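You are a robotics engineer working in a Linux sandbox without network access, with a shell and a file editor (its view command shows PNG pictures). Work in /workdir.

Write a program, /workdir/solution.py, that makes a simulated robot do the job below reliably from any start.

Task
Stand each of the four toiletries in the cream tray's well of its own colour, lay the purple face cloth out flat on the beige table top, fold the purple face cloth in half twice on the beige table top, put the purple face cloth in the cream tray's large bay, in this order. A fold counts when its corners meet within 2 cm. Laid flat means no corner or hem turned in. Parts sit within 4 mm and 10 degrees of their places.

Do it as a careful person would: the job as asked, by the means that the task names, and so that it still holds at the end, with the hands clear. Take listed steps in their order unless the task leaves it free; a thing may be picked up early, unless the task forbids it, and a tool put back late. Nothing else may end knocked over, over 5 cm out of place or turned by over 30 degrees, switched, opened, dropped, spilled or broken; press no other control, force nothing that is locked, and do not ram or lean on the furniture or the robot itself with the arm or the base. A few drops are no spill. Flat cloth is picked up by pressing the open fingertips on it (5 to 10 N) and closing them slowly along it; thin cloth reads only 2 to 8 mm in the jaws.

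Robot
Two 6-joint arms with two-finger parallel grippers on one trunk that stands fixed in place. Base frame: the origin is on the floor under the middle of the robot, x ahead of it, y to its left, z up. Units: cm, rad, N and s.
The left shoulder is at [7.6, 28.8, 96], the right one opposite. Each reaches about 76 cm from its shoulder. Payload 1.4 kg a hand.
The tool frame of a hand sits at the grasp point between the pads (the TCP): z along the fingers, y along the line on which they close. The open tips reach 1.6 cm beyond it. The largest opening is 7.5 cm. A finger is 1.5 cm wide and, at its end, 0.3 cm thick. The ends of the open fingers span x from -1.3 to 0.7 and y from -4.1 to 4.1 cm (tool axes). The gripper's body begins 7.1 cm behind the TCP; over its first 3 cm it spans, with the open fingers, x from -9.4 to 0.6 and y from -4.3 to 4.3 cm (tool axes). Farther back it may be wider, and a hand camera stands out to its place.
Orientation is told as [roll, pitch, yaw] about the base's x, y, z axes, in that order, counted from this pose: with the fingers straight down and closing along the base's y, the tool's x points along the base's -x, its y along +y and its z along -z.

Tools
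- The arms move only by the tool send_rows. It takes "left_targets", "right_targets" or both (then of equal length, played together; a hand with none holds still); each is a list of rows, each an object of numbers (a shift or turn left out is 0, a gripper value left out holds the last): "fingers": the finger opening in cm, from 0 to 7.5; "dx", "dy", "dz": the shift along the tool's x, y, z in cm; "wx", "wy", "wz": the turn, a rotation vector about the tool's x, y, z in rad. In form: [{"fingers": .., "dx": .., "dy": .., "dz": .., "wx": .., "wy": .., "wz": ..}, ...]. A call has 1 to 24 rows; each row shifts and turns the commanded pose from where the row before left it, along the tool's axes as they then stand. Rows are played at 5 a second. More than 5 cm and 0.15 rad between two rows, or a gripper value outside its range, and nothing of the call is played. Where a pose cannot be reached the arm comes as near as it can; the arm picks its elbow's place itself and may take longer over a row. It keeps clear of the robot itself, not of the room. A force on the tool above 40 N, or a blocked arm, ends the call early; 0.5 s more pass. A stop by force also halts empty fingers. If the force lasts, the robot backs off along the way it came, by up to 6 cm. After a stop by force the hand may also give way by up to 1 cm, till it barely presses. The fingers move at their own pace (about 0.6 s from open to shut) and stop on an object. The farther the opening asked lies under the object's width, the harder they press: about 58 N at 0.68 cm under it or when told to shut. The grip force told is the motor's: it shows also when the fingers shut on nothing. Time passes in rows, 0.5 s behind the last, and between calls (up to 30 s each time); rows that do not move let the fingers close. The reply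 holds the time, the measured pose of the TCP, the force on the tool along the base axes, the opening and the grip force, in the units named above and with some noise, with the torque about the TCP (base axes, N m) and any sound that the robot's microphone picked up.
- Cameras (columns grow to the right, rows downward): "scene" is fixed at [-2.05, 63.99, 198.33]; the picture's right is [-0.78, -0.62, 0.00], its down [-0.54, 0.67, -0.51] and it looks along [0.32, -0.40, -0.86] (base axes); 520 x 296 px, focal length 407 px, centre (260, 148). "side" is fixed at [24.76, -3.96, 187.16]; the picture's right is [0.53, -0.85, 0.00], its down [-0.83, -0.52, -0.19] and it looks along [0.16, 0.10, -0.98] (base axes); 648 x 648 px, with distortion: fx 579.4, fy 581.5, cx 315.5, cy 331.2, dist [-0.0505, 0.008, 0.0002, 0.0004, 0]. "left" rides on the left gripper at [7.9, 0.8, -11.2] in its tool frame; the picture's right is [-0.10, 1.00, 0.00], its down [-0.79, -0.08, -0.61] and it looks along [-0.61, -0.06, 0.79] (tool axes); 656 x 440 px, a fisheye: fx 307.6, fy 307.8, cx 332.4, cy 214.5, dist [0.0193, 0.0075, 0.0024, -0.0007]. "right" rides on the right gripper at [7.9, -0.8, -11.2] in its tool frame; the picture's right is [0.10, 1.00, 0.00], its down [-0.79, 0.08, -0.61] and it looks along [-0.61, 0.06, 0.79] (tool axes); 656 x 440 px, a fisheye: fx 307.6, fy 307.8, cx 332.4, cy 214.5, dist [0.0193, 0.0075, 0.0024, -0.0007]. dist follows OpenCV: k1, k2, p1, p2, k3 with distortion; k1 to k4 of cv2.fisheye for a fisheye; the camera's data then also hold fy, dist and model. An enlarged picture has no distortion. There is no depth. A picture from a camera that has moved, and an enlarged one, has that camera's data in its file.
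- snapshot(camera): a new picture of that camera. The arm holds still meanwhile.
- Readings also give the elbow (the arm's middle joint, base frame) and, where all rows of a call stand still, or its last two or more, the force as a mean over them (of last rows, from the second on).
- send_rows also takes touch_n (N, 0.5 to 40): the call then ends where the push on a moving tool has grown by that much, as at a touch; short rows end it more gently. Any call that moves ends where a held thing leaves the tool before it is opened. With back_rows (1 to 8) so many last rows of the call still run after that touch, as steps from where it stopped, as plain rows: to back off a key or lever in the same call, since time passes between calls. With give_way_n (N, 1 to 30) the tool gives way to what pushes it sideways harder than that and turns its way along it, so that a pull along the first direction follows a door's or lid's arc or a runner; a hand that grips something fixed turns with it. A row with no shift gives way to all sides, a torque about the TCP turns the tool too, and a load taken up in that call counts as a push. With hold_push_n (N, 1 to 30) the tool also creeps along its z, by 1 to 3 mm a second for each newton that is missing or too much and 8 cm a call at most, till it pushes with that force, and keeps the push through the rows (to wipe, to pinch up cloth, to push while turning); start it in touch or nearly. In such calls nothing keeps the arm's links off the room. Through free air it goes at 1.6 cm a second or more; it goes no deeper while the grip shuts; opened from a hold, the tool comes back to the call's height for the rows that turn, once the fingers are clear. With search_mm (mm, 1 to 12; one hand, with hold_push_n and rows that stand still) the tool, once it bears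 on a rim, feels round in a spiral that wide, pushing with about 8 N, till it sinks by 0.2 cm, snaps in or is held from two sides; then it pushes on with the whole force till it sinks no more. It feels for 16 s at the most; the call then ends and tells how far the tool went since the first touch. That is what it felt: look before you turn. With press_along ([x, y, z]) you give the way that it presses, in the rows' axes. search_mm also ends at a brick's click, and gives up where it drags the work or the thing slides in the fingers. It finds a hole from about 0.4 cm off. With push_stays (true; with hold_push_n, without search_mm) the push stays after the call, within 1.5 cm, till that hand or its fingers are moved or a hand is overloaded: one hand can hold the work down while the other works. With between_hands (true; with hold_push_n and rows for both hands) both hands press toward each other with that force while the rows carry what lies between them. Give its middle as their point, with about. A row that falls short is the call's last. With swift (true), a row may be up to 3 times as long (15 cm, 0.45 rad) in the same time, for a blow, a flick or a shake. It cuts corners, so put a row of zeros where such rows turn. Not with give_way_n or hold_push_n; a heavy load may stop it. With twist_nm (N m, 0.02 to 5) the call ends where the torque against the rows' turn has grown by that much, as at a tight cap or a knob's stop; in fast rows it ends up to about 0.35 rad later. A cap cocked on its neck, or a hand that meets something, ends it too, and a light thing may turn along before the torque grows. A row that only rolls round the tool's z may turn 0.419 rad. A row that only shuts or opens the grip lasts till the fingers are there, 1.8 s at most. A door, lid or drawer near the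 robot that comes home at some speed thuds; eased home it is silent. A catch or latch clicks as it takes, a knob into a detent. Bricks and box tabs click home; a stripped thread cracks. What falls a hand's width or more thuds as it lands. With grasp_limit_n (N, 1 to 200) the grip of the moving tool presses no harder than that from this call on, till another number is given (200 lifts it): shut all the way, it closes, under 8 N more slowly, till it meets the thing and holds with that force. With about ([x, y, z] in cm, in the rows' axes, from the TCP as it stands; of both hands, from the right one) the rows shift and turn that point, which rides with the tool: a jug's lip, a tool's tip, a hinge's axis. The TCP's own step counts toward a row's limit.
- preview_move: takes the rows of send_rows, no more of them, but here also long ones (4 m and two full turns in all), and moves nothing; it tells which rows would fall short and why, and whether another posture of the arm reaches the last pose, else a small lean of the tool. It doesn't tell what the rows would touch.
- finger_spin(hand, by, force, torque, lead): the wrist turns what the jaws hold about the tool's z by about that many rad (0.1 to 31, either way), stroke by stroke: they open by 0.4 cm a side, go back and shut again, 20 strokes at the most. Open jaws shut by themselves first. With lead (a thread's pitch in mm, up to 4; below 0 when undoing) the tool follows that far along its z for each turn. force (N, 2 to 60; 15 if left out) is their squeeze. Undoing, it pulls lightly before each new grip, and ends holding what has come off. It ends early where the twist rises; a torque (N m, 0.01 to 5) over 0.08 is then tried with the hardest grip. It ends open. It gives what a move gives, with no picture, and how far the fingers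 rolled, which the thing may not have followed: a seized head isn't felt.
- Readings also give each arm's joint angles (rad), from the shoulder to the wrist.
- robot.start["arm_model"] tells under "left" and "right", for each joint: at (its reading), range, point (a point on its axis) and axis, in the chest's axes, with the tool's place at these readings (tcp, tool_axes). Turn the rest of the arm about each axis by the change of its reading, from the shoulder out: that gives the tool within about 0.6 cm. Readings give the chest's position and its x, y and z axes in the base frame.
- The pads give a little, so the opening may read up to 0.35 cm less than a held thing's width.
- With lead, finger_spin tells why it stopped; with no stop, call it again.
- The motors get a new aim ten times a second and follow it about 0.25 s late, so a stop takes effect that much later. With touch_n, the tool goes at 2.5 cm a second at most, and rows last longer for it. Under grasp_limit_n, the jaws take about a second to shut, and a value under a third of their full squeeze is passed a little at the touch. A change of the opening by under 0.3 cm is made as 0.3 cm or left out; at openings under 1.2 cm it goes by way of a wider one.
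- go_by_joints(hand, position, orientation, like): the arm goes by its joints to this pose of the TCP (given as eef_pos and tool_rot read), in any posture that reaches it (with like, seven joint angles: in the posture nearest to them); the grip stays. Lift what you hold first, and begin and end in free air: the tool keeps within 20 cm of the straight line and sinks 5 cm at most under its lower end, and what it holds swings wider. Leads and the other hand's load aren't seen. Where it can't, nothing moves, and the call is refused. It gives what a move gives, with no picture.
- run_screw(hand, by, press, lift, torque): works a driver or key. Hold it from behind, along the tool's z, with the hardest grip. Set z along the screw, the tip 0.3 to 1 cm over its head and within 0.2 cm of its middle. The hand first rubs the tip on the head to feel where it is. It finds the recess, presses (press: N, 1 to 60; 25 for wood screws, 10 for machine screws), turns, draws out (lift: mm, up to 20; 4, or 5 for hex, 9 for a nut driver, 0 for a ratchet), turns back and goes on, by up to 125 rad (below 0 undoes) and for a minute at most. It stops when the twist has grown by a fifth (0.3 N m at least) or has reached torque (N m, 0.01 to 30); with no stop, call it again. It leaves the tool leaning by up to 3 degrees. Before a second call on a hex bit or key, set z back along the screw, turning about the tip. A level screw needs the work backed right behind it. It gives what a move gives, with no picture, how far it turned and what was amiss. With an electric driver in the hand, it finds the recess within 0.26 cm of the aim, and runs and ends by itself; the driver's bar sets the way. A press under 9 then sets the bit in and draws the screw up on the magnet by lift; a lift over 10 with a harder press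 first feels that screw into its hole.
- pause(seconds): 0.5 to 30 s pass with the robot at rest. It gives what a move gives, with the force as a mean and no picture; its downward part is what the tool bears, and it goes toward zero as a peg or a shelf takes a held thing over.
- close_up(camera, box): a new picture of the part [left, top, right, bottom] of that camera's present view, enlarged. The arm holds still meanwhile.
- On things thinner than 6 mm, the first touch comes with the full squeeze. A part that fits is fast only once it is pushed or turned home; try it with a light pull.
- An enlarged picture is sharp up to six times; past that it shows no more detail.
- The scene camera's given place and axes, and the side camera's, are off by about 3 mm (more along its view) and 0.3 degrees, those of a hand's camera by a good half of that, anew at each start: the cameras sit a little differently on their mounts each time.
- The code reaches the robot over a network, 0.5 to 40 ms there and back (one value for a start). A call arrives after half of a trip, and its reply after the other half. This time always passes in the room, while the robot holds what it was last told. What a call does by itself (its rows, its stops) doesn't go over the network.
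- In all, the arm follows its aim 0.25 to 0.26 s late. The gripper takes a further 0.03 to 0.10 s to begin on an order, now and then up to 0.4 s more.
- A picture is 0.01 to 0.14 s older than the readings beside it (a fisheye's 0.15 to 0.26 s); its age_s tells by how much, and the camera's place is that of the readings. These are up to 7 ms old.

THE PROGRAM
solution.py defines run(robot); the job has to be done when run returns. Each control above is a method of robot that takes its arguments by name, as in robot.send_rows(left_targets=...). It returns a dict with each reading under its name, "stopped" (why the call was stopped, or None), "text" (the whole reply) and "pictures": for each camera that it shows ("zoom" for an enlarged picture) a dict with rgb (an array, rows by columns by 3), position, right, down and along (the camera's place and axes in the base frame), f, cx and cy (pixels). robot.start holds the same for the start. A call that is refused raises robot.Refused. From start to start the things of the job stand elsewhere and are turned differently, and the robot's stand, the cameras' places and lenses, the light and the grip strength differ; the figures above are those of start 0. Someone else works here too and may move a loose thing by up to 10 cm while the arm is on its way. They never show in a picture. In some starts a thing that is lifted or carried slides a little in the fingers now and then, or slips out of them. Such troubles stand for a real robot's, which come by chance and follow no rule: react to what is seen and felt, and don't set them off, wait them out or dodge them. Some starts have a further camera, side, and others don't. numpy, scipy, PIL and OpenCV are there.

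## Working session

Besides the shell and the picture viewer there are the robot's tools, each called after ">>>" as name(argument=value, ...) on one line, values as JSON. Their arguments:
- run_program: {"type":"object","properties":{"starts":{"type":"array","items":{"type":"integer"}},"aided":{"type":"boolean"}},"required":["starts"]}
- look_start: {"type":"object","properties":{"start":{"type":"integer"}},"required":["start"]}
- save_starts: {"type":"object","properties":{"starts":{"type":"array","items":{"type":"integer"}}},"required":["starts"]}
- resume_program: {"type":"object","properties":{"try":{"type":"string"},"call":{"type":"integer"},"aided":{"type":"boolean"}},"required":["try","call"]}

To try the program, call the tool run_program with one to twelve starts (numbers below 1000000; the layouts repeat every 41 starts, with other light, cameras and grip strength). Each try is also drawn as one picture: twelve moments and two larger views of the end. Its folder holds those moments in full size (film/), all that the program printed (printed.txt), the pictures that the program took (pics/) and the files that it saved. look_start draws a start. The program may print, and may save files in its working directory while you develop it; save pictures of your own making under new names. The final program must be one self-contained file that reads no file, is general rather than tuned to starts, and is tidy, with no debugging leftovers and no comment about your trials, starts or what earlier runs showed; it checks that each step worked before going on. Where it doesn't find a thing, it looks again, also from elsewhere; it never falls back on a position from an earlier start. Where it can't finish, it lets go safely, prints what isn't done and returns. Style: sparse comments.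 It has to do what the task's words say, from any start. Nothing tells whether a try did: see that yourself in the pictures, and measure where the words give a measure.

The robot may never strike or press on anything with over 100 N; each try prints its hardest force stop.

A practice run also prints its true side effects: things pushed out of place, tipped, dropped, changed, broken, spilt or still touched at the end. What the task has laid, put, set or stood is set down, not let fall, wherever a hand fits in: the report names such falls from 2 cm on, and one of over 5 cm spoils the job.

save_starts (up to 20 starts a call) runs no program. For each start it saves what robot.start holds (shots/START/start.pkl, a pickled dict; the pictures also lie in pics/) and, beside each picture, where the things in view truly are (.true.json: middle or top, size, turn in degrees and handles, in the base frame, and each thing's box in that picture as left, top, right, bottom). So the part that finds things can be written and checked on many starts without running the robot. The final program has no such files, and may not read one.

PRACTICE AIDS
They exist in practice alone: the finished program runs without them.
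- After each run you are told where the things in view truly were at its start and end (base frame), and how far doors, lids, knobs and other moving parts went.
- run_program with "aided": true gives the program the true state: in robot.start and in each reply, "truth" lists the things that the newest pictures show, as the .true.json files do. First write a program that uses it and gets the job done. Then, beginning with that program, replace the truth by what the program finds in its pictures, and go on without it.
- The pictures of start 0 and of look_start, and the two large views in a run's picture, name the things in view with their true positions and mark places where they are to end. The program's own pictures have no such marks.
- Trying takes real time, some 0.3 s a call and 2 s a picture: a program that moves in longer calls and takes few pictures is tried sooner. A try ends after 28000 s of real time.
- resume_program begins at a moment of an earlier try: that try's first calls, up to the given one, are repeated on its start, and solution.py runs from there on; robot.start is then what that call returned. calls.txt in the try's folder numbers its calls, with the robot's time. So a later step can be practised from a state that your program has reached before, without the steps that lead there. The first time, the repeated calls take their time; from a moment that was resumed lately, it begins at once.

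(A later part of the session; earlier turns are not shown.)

```bash
cd /workdir && cat src/c_world.py
```

```text
def sides(half, count, inset):
    """Points along the four sides of a rectangle, with their outward directions."""
    points, outward = [], []
    for axis, sign in itertools.product((0, 1), (-1, 1)):
        side = np.zeros((count, 2))
        side[:, axis] = sign * half[axis]
        side[:, 1 - axis] = np.linspace(-1, 1, count) * (half[1 - axis] - inset)
        points.append(side)
        outward.append(np.tile(np.eye(2)[axis] * sign, (count, 1)))
    return np.concatenate(points), np.concatenate(outward)


def circle(count):
    return toward(np.linspace(0, 2 * np.pi, count, endpoint=False))


def kit_rim(count):
    points, outward = sides(KIT_HALF - 0.12, count, 1.5)
    return np.r_[points, points[:count] * [0, 1] + [5.75, 0]], np.r_[outward, outward[:count]]


def well(colour):
    return np.array([WELL_X, TOILETRIES[colour][2]])


def across(axis):
    u = unit(np.cross(axis, [1.0, 0, 0] if abs(axis[0]) < 0.7 else [0, 1.0, 0]))
    return np.array([u, np.cross(axis, u)])


def cylinder(colour, foot, axis, margin):
    r, h, _ = TOILETRIES[colour]
    ring = foot + circle(12) @ across(axis) * (r + margin)
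    return np.concatenate([ring + axis * s for s in (-margin, h / 2, h + margin)])


def strength(view, colour):
    weights = {'green': (-0.7, 1, -0.3), 'pink': (0.3, -1, 0.7), 'orange': (0, 1, -1), 'blue': (-1, 0, 1),
               'red': (1, -1, 0), 'purple': (0, -1, 1)}
    return view.rgb @ np.array(weights[colour], np.float32)


def best_pose(layers, corner, yaws):
    """Where a flat pattern scores highest. Layers: (map at 1 cm a cell from `corner`, points in the thing's frame)."""
    best, pad = (-1e9, None), 26
    layers = [(np.pad(m, pad), points) for m, points in layers]
    rows, cols = np.array(layers[0][0].shape) - 2 * pad
    for yaw in yaws:
        total = np.zeros((rows, cols), np.float32)
        for m, points in layers:
            for i, j in np.round(placed(np.array([pad, pad, yaw]), points)).astype(int):
                total += m[i:i + rows, j:j + cols] / len(points)
        i, j = np.unravel_index(total.argmax(), total.shape)
        if total[i, j] > best[0]:
            best = total[i, j], np.array([corner[0] + i, corner[1] + j, yaw])
    return best


class World:
    """A Kalman estimate of each arm's joint offsets and camera mount, and of the places of table and trays."""
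    SLOT = {'left': 0, 'right': 12, 'table': 24, 'kit': 27, 'red': 30}
    SIZE = 33
    SLACK = np.array([0.006, 0.004, 0.004, 0.004, 0.006, 0.005])

    def __init__(self):
        arm = [0.008, 0.008, 0.008, 0.04, 0.035, 0.05] + [0.003] * 3 + [0.18] * 3
        self.cov = np.diag(np.square(arm + arm + [12, 25, 0.002] + [1.0] * 6))
        self.x = np.zeros(self.SIZE)
        self.x[24:26] = 60, 25
        self.known, self.filled = set(), set()
        self.standing = {}
        self.cells = np.stack(np.mgrid[20:100, -60:110], -1) + 0.5
        self.free, self.taken = np.zeros((2,) + self.cells.shape[:2])
        self.leaflet = None

    def pose(self, name, x=None):
        return (self.x if x is None else x)[self.SLOT[name]:][:3].copy()

    def doubt(self, name):
        return np.sqrt(np.diag(self.cov)[self.SLOT[name]:][:3])

    def offsets(self, name):
        return self.x[self.SLOT[name]:][:6]

    def put(self, name, pose, doubt=(1.0, 1.0, 0.05)):
        k = slice(self.SLOT[name], self.SLOT[name] + 3)
        self.x[k], self.cov[k], self.cov[:, k] = pose, 0, 0
        self.cov[k, k] = np.diag(np.square(doubt))
        self.known.add(name)

    def on_table(self, xy):
        return -box_distance(within(self.pose('table'), xy), TABLE_SIZE / 2)

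    def ground(self, xy):
        trays = [(self.pose(n), half) for n, half in (('kit', KIT_HALF), ('red', RED_HALF)) if n in self.known]
        return FLOOR_Z if any(box_distance(within(pose, xy), half) < 0 for pose, half in trays) else TABLE_Z

    def digest(self, arm, view):
        """Corrects the view's place from the edges that it shows, and learns from them."""
        fit = Fit(self, arm, view)
        upright = [(colour, foot, UP) for colour, foot in self.standing.items()]
        for colour, foot, axis in upright + ([arm.load()] if arm.held else []):
            view.hidden |= view.covered(cylinder(colour, foot, axis, 0.3))
        fit.find_table()
        for name in ('kit', 'red'):
            if name not in self.known or fit.misses(name):
                pose = self.search(view, name)
                if pose is not None:
                    self.put(name, pose)
                    fit = Fit(self, arm, view)
                    fit.find_table()
        for reach in (12, 6, 3):
            fit.solve(fit.lines + fit.tray_edges('kit', reach) + fit.tray_edges('red', reach), reach / 4)
        n = self.SIZE
        self.x, self.cov, arm.slack = fit.x[:n], fit.cov[:n, :n], fit.x[n:]
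        view.fit = fit
        view.confirms = {name for name in self.known if fit.agreement(name) > 0.5}
        self.map(view)
        return view

    def map(self, view):
        """Gathers where the table top is bare and where white paper stands on it, to place the leaflet."""
        at = lifted(self.cells, TABLE_Z)
        sharp = (norm(self.cells - view.origin[:2]) < 2.2 * (view.origin[2] - TABLE_Z)) & (self.on_table(self.cells) > 2)
        self.free += sharp & (view.at(view.table & ~view.paper, at) > 0.9)
        if 'kit' in self.known:
            for z in (TABLE_Z, RIM_Z + 0.5):
                through = view.origin[:2] + (self.cells - view.origin[:2]) * (view.origin[2] - z) / (view.origin[2] - TABLE_Z)
                sharp &= box_distance(within(self.pose('kit'), through), KIT_HALF) > 1
            self.taken += sharp & (view.at(view.paper & ~view.hidden, at) > 0.9)
        votes = (self.taken - self.free) / (self.taken + self.free + 0.3)
        foot = np.stack([np.zeros(21), np.linspace(-1, 1, 21) * (LEAFLET_HALF[1] - 1)], -1)
        ends = np.array([[2, 1], [2, -1]]) * [1, LEAFLET_HALF[1] + 2]
        score, pose = best_pose([(votes, np.r_[foot + [1, 0], foot + [2, 0]]), (-votes, foot - [1, 0]), (-0.1 * votes, ends)],
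                                self.cells[0, 0], rad(np.arange(-45, 46, 3)))
        self.score2 = score
        if score > 0.7:
            self.leaflet = np.r_[placed(pose, [LEAFLET_HALF[0] - 0.8, 0]), pose[2]]

    def from_leaflet(self, xy, z=TABLE_Z):
        """Distance to the leaflet, which leans back from its foot."""
        if self.leaflet is None:
            return np.full(np.shape(xy)[:-1], 99.0)
        local = within(self.leaflet, xy)
        ahead = 0.9 * (0.48 * (z - TABLE_Z) - LEAFLET_HALF[0] - local[..., 0])
        return np.maximum(np.maximum(ahead, z - TABLE_Z - 27), np.abs(local[..., 1]) - LEAFLET_HALF[1] - 1)

    def clearance(self, points, ignore=()):
        """Distance from each point to the nearest thing above the table top."""
        xy, z = points[..., :2], points[..., 2]

        def prism(aside, top):
            return norm(np.maximum(np.stack([aside, z - top], -1), 0)) + np.minimum(np.maximum(aside, z - top), 0)

        gaps = [prism(xy[..., 0] - PLATE[0], PLATE[2]), self.from_leaflet(xy, z)]
        beside = within(self.pose('table'), xy) + TABLE_SIZE / 2
        gaps += [prism(np.maximum(beside[..., 1] + 5, 8 - beside[..., 0]), 88), prism(np.maximum(beside[..., 1] + 11, 17.5 - beside[..., 0]), 114)]
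        if 'kit' in self.known:
            local = within(self.pose('kit'), xy)
            walls = np.minimum(np.abs(box_distance(local, KIT_HALF - 0.15)), box_distance(local - [5.75, 0], [0, KIT_HALF[1]]))
            gaps.append(prism(walls - 0.15, RIM_Z))
        if 'red' in self.known and 'red' not in ignore:
            gaps.append(prism(box_distance(within(self.pose('red'), xy), RED_HALF), 75.2))
        for colour, foot in self.standing.items():
            if colour not in ignore:
                gaps.append(prism(norm(xy - foot[:2]) - TOILETRIES[colour][0], foot[2] + TOILETRIES[colour][1]))
        return np.min(gaps, 0)

    def search(self, view, name):
        corner = self.pose('table')[:2] - TABLE_SIZE / 2
        grid = corner + np.stack(np.mgrid[0:66:0.25, 0:121:0.25], -1)
        near = (norm(grid - view.origin[:2]) < 42)

        def flat(image, z):
            return np.nan_to_num(view.at(image, lifted(grid, z))) * near

        def coarse(m, sigma=2.0):
            return blur(m, sigma)[::4, ::4]

        if name == 'red':
            red, table = (coarse(flat(m, 75.0)) for m in (view.colour('red'), view.table))
            score, pose = best_pose([(red - table, sides([7.0, 7.0], 12, 0)[0]), (table - 2 * red, sides([9.2, 9.2], 12, 0)[0])],
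                                    corner, rad(np.arange(-45, 45, 3)))
            return pose if score > 0.95 else None
        light = flat(np.log(view.grey + 5), RIM_Z)
        ridge = np.clip((light - cv2.morphologyEx(light, cv2.MORPH_OPEN, np.ones((5, 5)))) / 0.12, 0, 1)
        ridge = coarse(ridge * grown(flat(view.plain, RIM_Z) > 0.9, -1))
        layers = [(6 * np.minimum(ridge - blur(ridge, 2.0), 0.2), kit_rim(20)[0])]
        for colour in sorted(set(TOILETRIES) - self.filled):
            layers.append((coarse(flat(view.colour(colour), 75.7)), well(colour) + circle(12) * (TOILETRIES[colour][0] + 0.3)))
        score, pose = best_pose(layers, corner, rad(np.arange(0, 360, 3)))
        self.score = score
        return pose if score > 0.4 + 0.2 * (len(layers) - 1) else None


class Fit:
    """One view's part in the estimate: the state of the world with this view's joint slack appended."""

    def __init__(self, world, arm, view):
        self.world, self.arm, self.view = world, arm, view
        n = world.SIZE
        self.prior = np.r_[world.x, np.zeros(6)]
        self.cov = np.diag(np.r_[np.zeros(n), world.SLACK ** 2])
        self.cov[:n, :n] = world.cov
        for name in ('kit', 'red'):
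            k = world.SLOT[name] + np.arange(3)
            self.cov[k, k] += np.square([0.05, 0.05, 0.002])
        self.information = np.linalg.inv(self.cov)
        self.lines = []
        self.set(self.prior)

    def set(self, x):
        arm, view, k = self.arm, self.view, self.world.SLOT[self.arm.name]
        self.x = x
        p, R = arm.corrected(x[k:k + 6], x[-6:])
        view.origin = p + R @ (arm.read_R.T @ (view.read_origin - arm.read_p) + x[k + 9:k + 12])
        view.axes = R @ turn(x[k + 6:k + 9]) @ arm.read_R.T @ view.read_axes
        _, _, points, axes = arm.kin.forward(arm.read_q + x[k:k + 6] + x[-6:])
        self.motion = np.zeros((6, len(x)))
        self.motion[:, k:k + 6] = self.motion[:, -6:] = np.c_[axes, np.cross(axes, view.origin - points)].T
        self.motion[3:, k:k + 6] -= arm.zeroing
        self.motion[:3, k + 6:k + 9] = self.motion[3:, k + 9:k + 12] = R

    def misfit(self, name, points, outward, rays):
        """Angles between rays and the edges they should lie on, and their change with the state."""
        pose, view = self.world.pose(name, self.x), self.view
        at = lifted(placed(pose, points), points[:, 2])
        along = lifted(left_of(placed(pose, outward) - pose[:2]), 0)
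        d = rays @ view.axes.T
        normal = unit(np.cross(at - view.origin, along))
        if name == 'table':
            at = view.origin + d * ((TABLE_Z - view.origin[2]) / np.minimum(d[:, 2], -0.1))[:, None]
        push = normal / norm(at - view.origin)[:, None]
        J = np.c_[np.cross(d, normal), push] @ self.motion
        J[:, self.world.SLOT[name]:][:, :3] = -np.c_[push[:, :2], (push[:, :2] * left_of(at[:, :2] - pose[:2])).sum(1)]
        return (normal * d).sum(1) * view.focal[0], J * view.focal[0]

    def solve(self, groups, scale):
        groups = [g for g in groups if len(g[1])]
        for _ in range(5 if groups else 0):
            H, g = self.information.copy(), self.information @ (self.prior - self.x)
            for group in groups:
                r, J = self.misfit(*group)
                weight = 1 / (1 + (r / scale) ** 2) / 1.3 ** 2
                H += J.T @ (J * weight[:, None])
                g -= J.T @ (r * weight)
            self.cov = np.linalg.inv(H)
            self.set(self.x + self.cov @ g)

    def find_table(self):
        """Takes for each side of the table the best straight run of edge with no table top beyond it."""
        view = self.view
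        grey = np.clip(view.grey, 0, 255).astype(np.uint8)
        v, u = np.nonzero(cv2.Canny(grey, 30, 60, L2gradient=True))
        fall = -unit(np.stack([cv2.Sobel(blur(view.grey, 1), cv2.CV_32F, *d)[v, u] for d in ((1, 0), (0, 1))], -1))
        uv = np.c_[u, v] + 0.5
        top = blobs(grown(view.table, -2) & (view.value > 100), 400)
        top = grown(sum(top[:3], np.zeros(grey.shape)) > 0, 2)
        dimmed = sample(view.grey, uv + 4 * fall) / sample(view.grey, uv - 4 * fall)
        keep = (sample(top, uv - 4 * fall) > 0.9) & (dimmed < np.where(sample(view.coolness, uv + 4 * fall) > 0.02, 0.85, 0.35))
        keep &= (view.rays(uv)[:, 2] < -0.33) & (sample(view.hidden, uv + 3 * fall) < 0.1)
        uv, fall = uv[keep], fall[keep]
        if len(uv) < 30:
            return
        xy = view.on_plane(uv, TABLE_Z)
        tangent = unit(view.on_plane(uv + left_of(fall), TABLE_Z) - xy)
        facing = left_of(tangent) * np.sign(((view.on_plane(uv + fall, TABLE_Z) - xy) * left_of(tangent)).sum(1))[:, None]
        rays, rng = view.local_rays(uv), np.random.default_rng(0)
        found = []
        for outward in np.r_[np.eye(2), -np.eye(2)]:
            point = outward * TABLE_SIZE / 2
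            points, outwards = np.tile([*point, TABLE_Z], (len(uv), 1)), np.tile(outward, (len(uv), 1))
            r, J = self.misfit('table', points, outwards, rays)
            spread = np.sqrt(((J @ self.cov) * J).sum(1))
            by_stand = (outward[0] < 0) & ((view.origin[0] < PLATE[0] + 6) | (xy[:, 0] < PLATE[0] + 1.5))
            k = np.nonzero((facing @ outward > 0.9) & (np.abs(r) < 3 * spread + 2) & ~by_stand)[0]
            if len(k) < 40:
                continue
            normals = unit(np.cross(*rays[rng.choice(k, (2, 200))]))
            support = np.abs(normals @ rays[k].T) * view.focal[0] < 1.0
            along = np.abs(unit(np.cross(normals @ view.axes.T, UP))[:, :2] @ outward) < 0.2
            k = k[support[(support.sum(1) * along).argmax()]]
            if len(k) < 40 or not along.any():
                continue
            centre = xy[k].mean(0)
            across = np.linalg.svd(xy[k] - centre)[2][1]
            beyond = xy[k] + 5 * across * np.sign(across @ outward)
            behind = np.nan_to_num(view.at(top, lifted(beyond, TABLE_Z))).mean()
            coloured = np.nan_to_num(sample(view.colour('red') | view.colour('purple'), uv[k] + 4 * fall[k])).mean()
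            if behind < 0.3 and coloured < 0.3:
                k = k[np.argsort(xy[k] @ left_of(outward))][::max(3, len(k) // 40)]
                at = lifted(xy[k], TABLE_Z)
                exact, ok = view.edges(view.grey, at, lifted(np.tile(outward, (len(k), 1)), 0), 2, 3)
                found.append(('table', points[k][ok], outwards[k][ok], view.local_rays(exact[ok])))
        for line in sorted(found, key=lambda g: -len(g[1])):
            r, J = self.misfit(*line)
            if len(r) >= 10 and r @ np.linalg.solve(J @ self.cov @ J.T + np.eye(len(r)), r) < len(r) + 25:
                self.lines.append(line)
                self.solve(self.lines, 100.0)

    def tray_model(self, name):
        """Edges to look for: (image, points, outward, least response, width if it is a line)."""
        view = self.view
        eye = within(self.world.pose(name, self.x), view.origin)
        if name == 'red':
            points, outward = sides([RED_HALF, RED_HALF], 14, 1.5)
            z = np.where(((eye - points) * outward).sum(1) > 0, TABLE_Z, 75.2)
            return [(strength(view, 'red'), lifted(points, z), outward, 12, 0)]
        points, outward = kit_rim(20)
        model = [(np.log(view.grey + 5), lifted(points, RIM_Z), outward, 0.03, 0.32)]
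        for colour in sorted(set(TOILETRIES) - self.world.filled):
            r, out = TOILETRIES[colour][0], circle(24)
            far = (((well(colour) + out * r - eye) * out).sum(1) > 0)[:, None]
            points = well(colour) + out * (r + np.where(far, 0.52, 0.14))
            image = view.rgb @ np.array([1, 0, -1], np.float32) if colour == 'orange' else strength(view, colour)
            model.append((image, lifted(points, RING_Z), np.where(far, out, -out), 6, 0))
        return model

    def tray_edges(self, name, reach):
        view, pose, groups = self.view, self.world.pose(name, self.x), []
        self.expected = 0
        for image, points, outward, least, ridge in self.tray_model(name) if name in self.world.known else []:
            at = lifted(placed(pose, points), points[:, 2])
            direction = lifted(placed(pose, outward) - pose[:2], 0)
            uv, ok = view.edges(image, at, direction, reach, least, ridge)
            clear = (norm(at - view.origin) < 55) & (view.at(view.hidden, at) < 0.1)
            if ridge:
                clear &= view.at(grown(view.plain, -3), at) > 0.9
            elif name == 'red':
                clear &= view.at(view.table, at + direction) > 0.9
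            ok &= clear
            self.expected += clear.sum()
            groups.append((name, points[ok], outward[ok], view.local_rays(uv[ok])))
        return groups

    def agreement(self, name):
        """The share of a tray's edges in plain view that lie where they should."""
        good = sum((np.abs(self.misfit(*g)[0]) < 1.5).sum() for g in self.tray_edges(name, 3) if len(g[1]))
        return good / max(self.expected, 25)

    def misses(self, name):
        """Whether the tray's place is in view but the tray is not there."""
        before, cov = self.x, self.cov
        for reach in (12, 5):
            self.solve(self.lines + self.tray_edges(name, reach), reach / 4)
        missing = self.agreement(name) < 0.45 and self.expected > 25
        self.cov = cov
        self.set(before)
        return missing
```

```bash
cd /workdir && cat src/d_find.py src/e_arm.py src/f_bot.py
```

```text
CAP_SHARE = 0.85
CAP_HEIGHT = 1.4


def outline(colour, foot, axis, eye):
    """The edges of a toiletry as seen from `eye`: points, their tangents, outward directions, and which are the cap's."""
    r, h, _ = TOILETRIES[colour]
    front = eye - foot - axis * ((eye - foot) @ axis)
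    graze = math.acos(min(r / norm(front), 1.0))
    front, side = unit(front), np.cross(axis, unit(front))

    def ring(angles):
        return np.cos(angles)[:, None] * front + np.sin(angles)[:, None] * side

    heights = np.linspace(0.4, h - CAP_HEIGHT - 0.4, 12)
    flanks, base = ring(np.repeat([-graze, graze], 12)), ring(np.linspace(-0.9, 0.9, 14) * graze)
    cap = ring(np.linspace(0, 2 * np.pi, 24, endpoint=False))
    points = foot + np.r_[flanks * r + np.tile(heights, 2)[:, None] * axis, base * r, cap * r * CAP_SHARE + h * axis]
    tangents = np.r_[np.tile(axis, (24, 1)), np.cross(axis, base), np.cross(axis, cap)]
    outward = np.r_[flanks, base - axis, cap]
    return points, tangents, outward, np.arange(len(points)) >= 38


def purity(view, colour):
    return strength(view, 'purple' if colour == 'pink' else colour) * 180 / (view.value + 20)


def fit_toiletry(view, colour, foot, axis, doubt, tilt=1e-4, cap=True, reaches=(10, 5, 2.5)):
    """Refines a toiletry's foot and axis on its edges. Also gives the shares of body and cap edges that were found."""
    images = purity(view, colour), view.rgb[..., 2].copy()
    information = np.diag(1 / np.square([*doubt, tilt, tilt]))
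    x, basis, start = np.zeros(5), across(axis), (foot, axis)
    for reach in reaches:
        points, _, outward, top = outline(colour, foot, axis, view.origin)
        uv, ok = np.zeros((len(points), 2)), np.zeros(len(points), bool)
        for image, part in zip(images, (~top, top)):
            uv[part], ok[part] = view.edges(image, points[part], outward[part], reach, 4)
        clear = (view.at(view.gripper, points) < 0.1) & (cap | ~top)
        ok &= clear & (sample(view.gripper, uv) < 0.1)
        d = view.rays(uv)
        for _ in range(4):
            points, tangents, _, _ = outline(colour, foot, axis, view.origin)
            normal = unit(np.cross(points - view.origin, tangents))
            r = (normal * d).sum(1) * view.focal[0]
            push = -normal / norm(points - view.origin)[:, None] * view.focal[0]
            J = np.c_[push, (push @ basis.T) * ((points - foot) @ axis)[:, None]]
            weight = ok / (1 + (4 * r / reach) ** 2)
            x = x - np.linalg.solve(J.T @ (J * weight[:, None]) + information, J.T @ (r * weight) + information @ x)
            foot, axis = start[0] + x[:3], unit(start[1] + x[3:] @ basis)
    good = ok & (np.abs(r) < 1.3)
    view.dbg = uv, ok, r * np.sign((normal * outward).sum(1)), top
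    return foot, axis, good[~top].sum() / max(clear[~top].sum(), 16), good[top].sum() / max(clear[top].sum(), 12)


def find_standing(view, colour, world, near=None, radius=45.0):
    """The foot of an upright toiletry in this view, or None."""
    r, h, _ = TOILETRIES[colour]
    centre = view.origin[:2] if near is None else near[:2]
    grid = (centre + np.stack(np.mgrid[-radius:radius:0.4, -radius:radius:0.4], -1)).reshape(-1, 2)
    grid = grid[(world.on_table(grid) > 1) & (norm(grid - view.origin[:2]) < 45)]
    paint, white = blur(view.colour(colour), 1.0), view.plain & (view.value > 110) & (view.coolness > 0.0)
    if 'kit' in world.known and colour not in world.filled:
        ring = placed(world.pose('kit'), well(colour) + circle(12) * (r + 1.2))
        paint[view.covered(np.r_[lifted(ring, FLOOR_Z), lifted(ring, RING_Z)])] = 0
    top, facing = h - CAP_HEIGHT, grid + r * unit(view.origin[:2] - grid)
    grid = grid[np.nan_to_num(view.at(grown(paint > 0.3, 8), lifted(facing, FLOOR_Z + top - 0.5))) > 0]
    if not len(grid):
        return None
    grid = grid[:: len(grid) // 20000 + 1]
    front = unit(view.origin[:2] - grid)[:, None]

    def seen(image, ahead, aside, up):
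        ahead, aside, up = (np.array(a, float)[:, None] for a in np.broadcast_arrays(ahead, aside, up))
        return np.nan_to_num(view.at(image, lifted(grid[:, None] + front * ahead + left_of(front) * aside, FLOOR_Z + up[:, 0])))

    a = np.tile([-1.0, -0.5, 0, 0.5, 1.0], 3)
    body = seen(paint, r * np.cos(a), r * np.sin(a), np.repeat([0.4, top - 1.0, top - 0.3], 5)).mean(1)
    spill = seen(paint, [0, 0, 0, 0, r + 0.7, -0.3 * r, 0], np.array([-1, 1, -1, 1, 0, 0, 0]) * (r + 0.7), [1, 1, top, top, 0, h, h]).mean(1)
    cap = seen(white, *(circle(8) * 0.55 * r).T, h).mean(1)
    score = body + 0.5 * cap - spill
    for _ in range(3):
        k = score.argmax()
        if score[k] < 0.6 or body[k] < 0.2:
            break
        foot, axis, body_share, cap_share = fit_toiletry(view, colour, lifted(grid[k], world.ground(grid[k])), UP, (1.0, 1.0, 0.15), 0.007)
        view.dbg2 = score[k], body[k], cap[k], body_share, cap_share
        if body_share > 0.3 and body_share + cap_share > 0.9:
            return foot + (axis - UP) * (h - 3)
        score[norm(grid - grid[k]) < 3] = 0
    return None


def hand_shape(opening):
    """Balls (x, y, z, radius) that cover the hand, in tool axes."""
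    balls = [(x, side * (opening / 2 + 0.08 * back), 1.6 - back, 0.3) for back in (0.3, 1.6, 3.1, 4.6, 6.1, 7.6)
             for x in np.linspace(0.4, -0.9 - 0.5 * back, 2 + int(back / 2.5)) for side in (-1, 1)]
    balls += [(x, y, -8.1, 1.0) for x in np.linspace(-8.4, -0.4, 5) for y in np.linspace(-3.6, 3.6, 5)]
    balls += [(x, y, -11.5, 2.2) for x in (-7.4, -4.4, -1.4) for y in (-4, 0, 4)]
    return np.array(balls + [(-4.1, 0, -15, 4.5), (-4.1, 0, -21, 5), (3.5, 0, -13, 2), (7.9, 0, -11.2, 2.8)])


class Arm:
    """One arm's readings, and where its hand truly is once the joint offsets are allowed for."""

    def __init__(self, name, start, world):
        self.name, self.world = name, world
        self.kin = Kinematics(start['arm_model'][name], np.array(start['chest position']))
        self.slack, self.tint, self.held, self.aim = np.zeros(6), None, None, None
        # The offsets tilt the hand but leave its grasp point true at a pose in the middle of the reach.
        self.middle = self.kin.inverse(lifted(self.kin.base + [33, 0], 90), DOWN)[0]
        p, _, points, axes = self.kin.forward(self.middle)
        self.zeroing = np.cross(axes, p - points).T
        self.read(start)

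    def read(self, reply):
        n = self.name
        self.read_p = np.array(reply[n + '_eef_pos'], float)
        self.read_R = Rotation.from_euler('xyz', reply[n + '_tool_rot']).as_matrix() @ DOWN
        self.read_q = np.array(reply[n + '_joint angles'])[Kinematics.JOINTS]
        self.opening = reply[n + '_opening']
        self.force = np.array(reply.get(n + '_mean force', reply[n + '_contact_force']))

    def error(self, q, offsets, slack):
        """The shift and turn from the pose that is read at these joint angles to the true one."""
        p, R, _, _ = self.kin.forward(np.array([q, q + offsets + slack, self.middle, self.middle + offsets]))
        return p[1] - p[0] - (p[3] - p[2]), R[1] @ R[0].T

    def corrected(self, offsets, slack):
        shift, rotation = self.error(self.read_q, offsets, slack)
        return self.read_p + shift, rotation @ self.read_R

    @property
    def pose(self):
        return self.corrected(self.world.offsets(self.name), self.slack)

    @property
    def tip(self):
        p, R = self.pose
        return p + R @ TIP

    def heading(self, p):
        return bearing(np.asarray(p)[..., :2] - self.kin.base)

    def as_read(self, p, R):
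        """What the readings will be when the hand truly has this pose."""
        offsets = self.world.offsets(self.name)
        q, margin = self.kin.inverse(p, R)
        shift, rotation = self.error(q - offsets if margin > -0.5 else self.read_q, offsets, self.slack)
        return p - shift, rotation.T @ R

    def load(self):
        colour, foot, axis = self.held
        p, R = self.pose
        return colour, p + R @ foot, R @ axis

    def hold(self, colour, foot, axis):
        p, R = self.pose
        self.held = colour, R.T @ (foot - p), R.T @ axis

    def balls(self, p, R, q, opening):
        shape = hand_shape(opening)
        joints = self.kin.forward(q)[2]
        forearm = joints[..., 3:4, :] + (joints[..., 2:3, :] - joints[..., 3:4, :]) * np.linspace(0, 1, 5)[:, None]
        centres = np.concatenate([p[..., None, :] + shape[:, :3] @ flipped(R), forearm], -2)
        return centres, np.r_[shape[:, 3], [4.5] * 5]

    def room(self, p, R, opening, ignore=(), elbow=0.8, loaded=False):
        """The clearance of hand and forearm at these poses; far below zero where they are out of easy reach."""
        q, margin = self.kin.inverse(p, R)
        p = np.broadcast_to(p, q.shape[:-1] + (3,))
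        centres, radii = self.balls(p, R, q, opening)
        gaps = self.world.clearance(centres, ignore) - radii
        gaps = np.where(radii > 0.5, np.minimum(gaps, centres[..., 2] - radii - TABLE_Z), gaps).min(-1)
        stand = np.maximum(centres[..., 0] - PLATE[0], centres[..., 2] - PLATE[2]) - radii
        gaps = np.where(stand.min(-1) > 1.2, gaps, np.minimum(gaps, -1))
        if loaded and self.held:
            r, h, _ = TOILETRIES[self.held[0]]
            spine = self.held[1] + np.linspace(0, h, 5)[:, None] * self.held[2]
            hull = (spine[:, None] + circle(8) @ across(self.held[2]) * r).reshape(-1, 3)
            hull = p[..., None, :] + hull @ flipped(R)
            gaps = np.minimum(gaps, np.minimum(self.world.clearance(hull, ignore), hull[..., 2] - TABLE_Z).min(-1))
        read = q - self.world.offsets(self.name)
        free = np.minimum(read - self.kin.range[:, 0], self.kin.range[:, 1] - read).min(-1)
        return np.where((np.minimum(margin, free) > 0.03) & (q[..., 2] > elbow), gaps, -99.0)

    def route(self, p, R, opening):
        """Poses that lead up, over (if need be drawn in) and down to the goal with the most room; None if all are blocked."""
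        here, best = self.pose, (0.3, None)
        for drawn_in, lift in itertools.product((False, True), (0, 2, 4, 7, 10, 13, 17, 22)):
            level = min(here[0][2], p[2]) + lift
            stops = [(lifted(at, max(level, at[2])), axes) for at, axes in (here, (p, R))]
            if drawn_in:
                stops[1:1] = [(lifted(self.kin.base + 15 * toward(self.heading(at)), 99), tool(self.heading(at))) for at, _ in stops]
            q, margin = self.kin.inverse(*map(np.array, zip(*stops)))
            if margin[1:].min() < 0 or margin[0] < -0.5:
                continue
            legs = [np.linspace(a, b, 3 + int(np.abs(b - a).max() / 0.07))[1:] for a, b in zip(q, q[1:])]
            way = self.kin.forward(np.concatenate(legs))[:2]
            gap = self.room(*way, opening, elbow=0.6, loaded=True)
            gap = np.where(way[0][:, 2] > min(at[2] for at, _ in stops) - 1.5, gap, -1)
            gap = min(gap[:-1].min(), gap[-1] + 1, 2.5) - 0.8 * drawn_in
            if gap > best[0] + 0.2:
                best = gap, stops[:1] + list(zip(*way))[len(way[0]) % 2 == 0::2] + [(p, R)]
            if best[0] >= 2.5 - 0.8 * drawn_in:
                break
        return best[1]


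class Trouble(Exception):
    """A step did not work; the caller looks again and has another try."""


class Bot:
    """Moves the hands to true poses and takes corrected pictures."""

    def __init__(self, robot):
        self.robot, self.world = robot, World()
        self.left, self.right = self.arms = [Arm(n, robot.start, self.world) for n in ('left', 'right')]
        self.stopped = None

    def other(self, arm):
        return self.right if arm is self.left else self.left

    def send(self, rows, **options):
        try:
            reply = self.robot.send_rows(**{arm.name + '_targets': r for arm, r in rows.items()}, **options)
        except self.robot.Refused as refusal:
            raise Trouble(f'refused: {refusal}')
        for arm in self.arms:
            arm.read(reply)
        self.stopped = reply['stopped'] or next((str(v) for k, v in reply.items() if 'out of reach' in k), None)
        trace('send', self, rows, reply)
        return self.stopped is None

    def play(self, paths, step=4.0, fingers=None, rest=0, press=False, **options):
        """Runs the hands together through lists of poses. With `press` the last pose lies beyond what the hand touches."""
        aims = {arm: [arm.aim or (arm.read_p, arm.read_R)] + [arm.as_read(*pose) for pose in path] for arm, path in paths.items()}
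        rows = {arm: [] for arm in aims}
        for i in range(max(map(len, aims.values())) - 1):
            legs = {arm: (a[min(i, len(a) - 1)], a[min(i + 1, len(a) - 1)]) for arm, a in aims.items()}
            need = max(max(norm(b[0] - a[0]) / step, norm(rotvec(a[1].T @ b[1])) / 0.14) for a, b in legs.values())
            for arm, (a, b) in legs.items():
                p, R = blend(a, b, np.linspace(0, 1, math.ceil(need) + 1)) if need > 0.003 else ([], [])
                for k in range(len(p) - 1):
                    values = np.r_[R[k].T @ (p[k + 1] - p[k]), rotvec(R[k].T @ R[k + 1])]
                    rows[arm].append(dict(zip(('dx', 'dy', 'dz', 'wx', 'wy', 'wz'), values.tolist())))
        for arm, r in rows.items():
            r += [{} for _ in range(max(rest, not r))]
            if fingers is not None:
                r[0]['fingers'] = float(fingers)
            arm.aim = None
        for i in range(0, len(r), 24):
            if not self.send({arm: r[i:i + 24] for arm, r in rows.items()}, **options):
                return False
        for arm in aims:
            arm.aim = aims[arm][-1] if press else None
        return True

    def move(self, arm, p, R=None, **options):
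        return self.play({arm: [(np.asarray(p, float), arm.pose[1] if R is None else R)]}, **options)

    def rise(self, arms, height, **options):
        return self.play({arm: [(arm.pose[0] + height * UP, arm.pose[1])] for arm in arms}, **options)

    def grip(self, arms, opening, rest=1):
        self.send({arm: [{'fingers': float(opening)}] + [{} for _ in range(rest)] for arm in arms})

    def go(self, goals, fingers=None, rest=1):
        """Takes hands to poses in free air along planned ways."""
        paths = {}
        for arm, (p, R) in goals.items():
            arm.slack = np.zeros(6)
            paths[arm] = arm.route(np.asarray(p, float), R, max(arm.opening, fingers or 0))
            if paths[arm] is None:
                raise Trouble(f'no free way for the {arm.name} hand')
        if not self.play(paths, fingers=fingers, rest=rest):
            raise Trouble(f'stopped on the way: {self.stopped}')

    def settle(self, arm, p, R, within=0.1):
        """Repeats a short move till the soft joints have got there."""
        for _ in range(4):
            self.move(arm, p, R, step=2.5, rest=1)
            if norm(arm.pose[0] - p) < within or self.stopped:
                break

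    def park(self, *arms):
        goals = {}
        for arm in arms:
            heading = 1.0 * np.sign(arm.kin.base[1])
            p = lifted(arm.kin.base + 19 * toward(heading), 99.0)
            if norm(arm.pose[0] - p) > 3:
                goals[arm] = p, tool(heading)
        if goals:
            self.go(goals, rest=0)

    def make_way(self, arm, *places):
        other = self.other(arm)
        if any(np.sign(other.kin.base[1]) * (other.pose[0][1] - p[1]) < 32 for p in places):
            self.park(other)

    def look(self, arm):
        view = View(self.robot.snapshot(camera=arm.name)['pictures'][arm.name], arm.tint)
        arm.tint = view.tint
        other = self.other(arm)
        view.hidden |= view.behind(*other.balls(*other.pose, other.read_q, other.opening))
        self.world.digest(arm, view)
        trace('look', self, arm, view)
        return view

    def lookout(self, arm, target, turned=0.0, ahead=14.0, height=98.0):
        """A free pose whose camera has `target` in plain view, about `ahead` cm in front of it."""
        heading = arm.heading(target)
        yaw, lean, away, z = (a.ravel() for a in np.meshgrid(heading + turned + rad([0, -20, 20, -45, 45, -70, 70]), rad([0, 15, 30]),
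                                                             [ahead, ahead + 6, ahead + 13], [height, height - 4]))
        R = tool(yaw, lean)
        p = lifted(target[:2] - toward(yaw) * (away + 20 * lean)[:, None], z) - (R @ CAMERA) * [1, 1, 0]
        cost = np.abs(yaw - heading - turned) + lean + (away - ahead) / 10 + (height - z) / 10
        cost[arm.room(p, R, 7.5, loaded=True) < 2] = np.inf
        if not np.isfinite(cost.min()):
            raise Trouble(f'no place to look from for the {arm.name} hand')
        return p[cost.argmin()], R[cost.argmin()]
```

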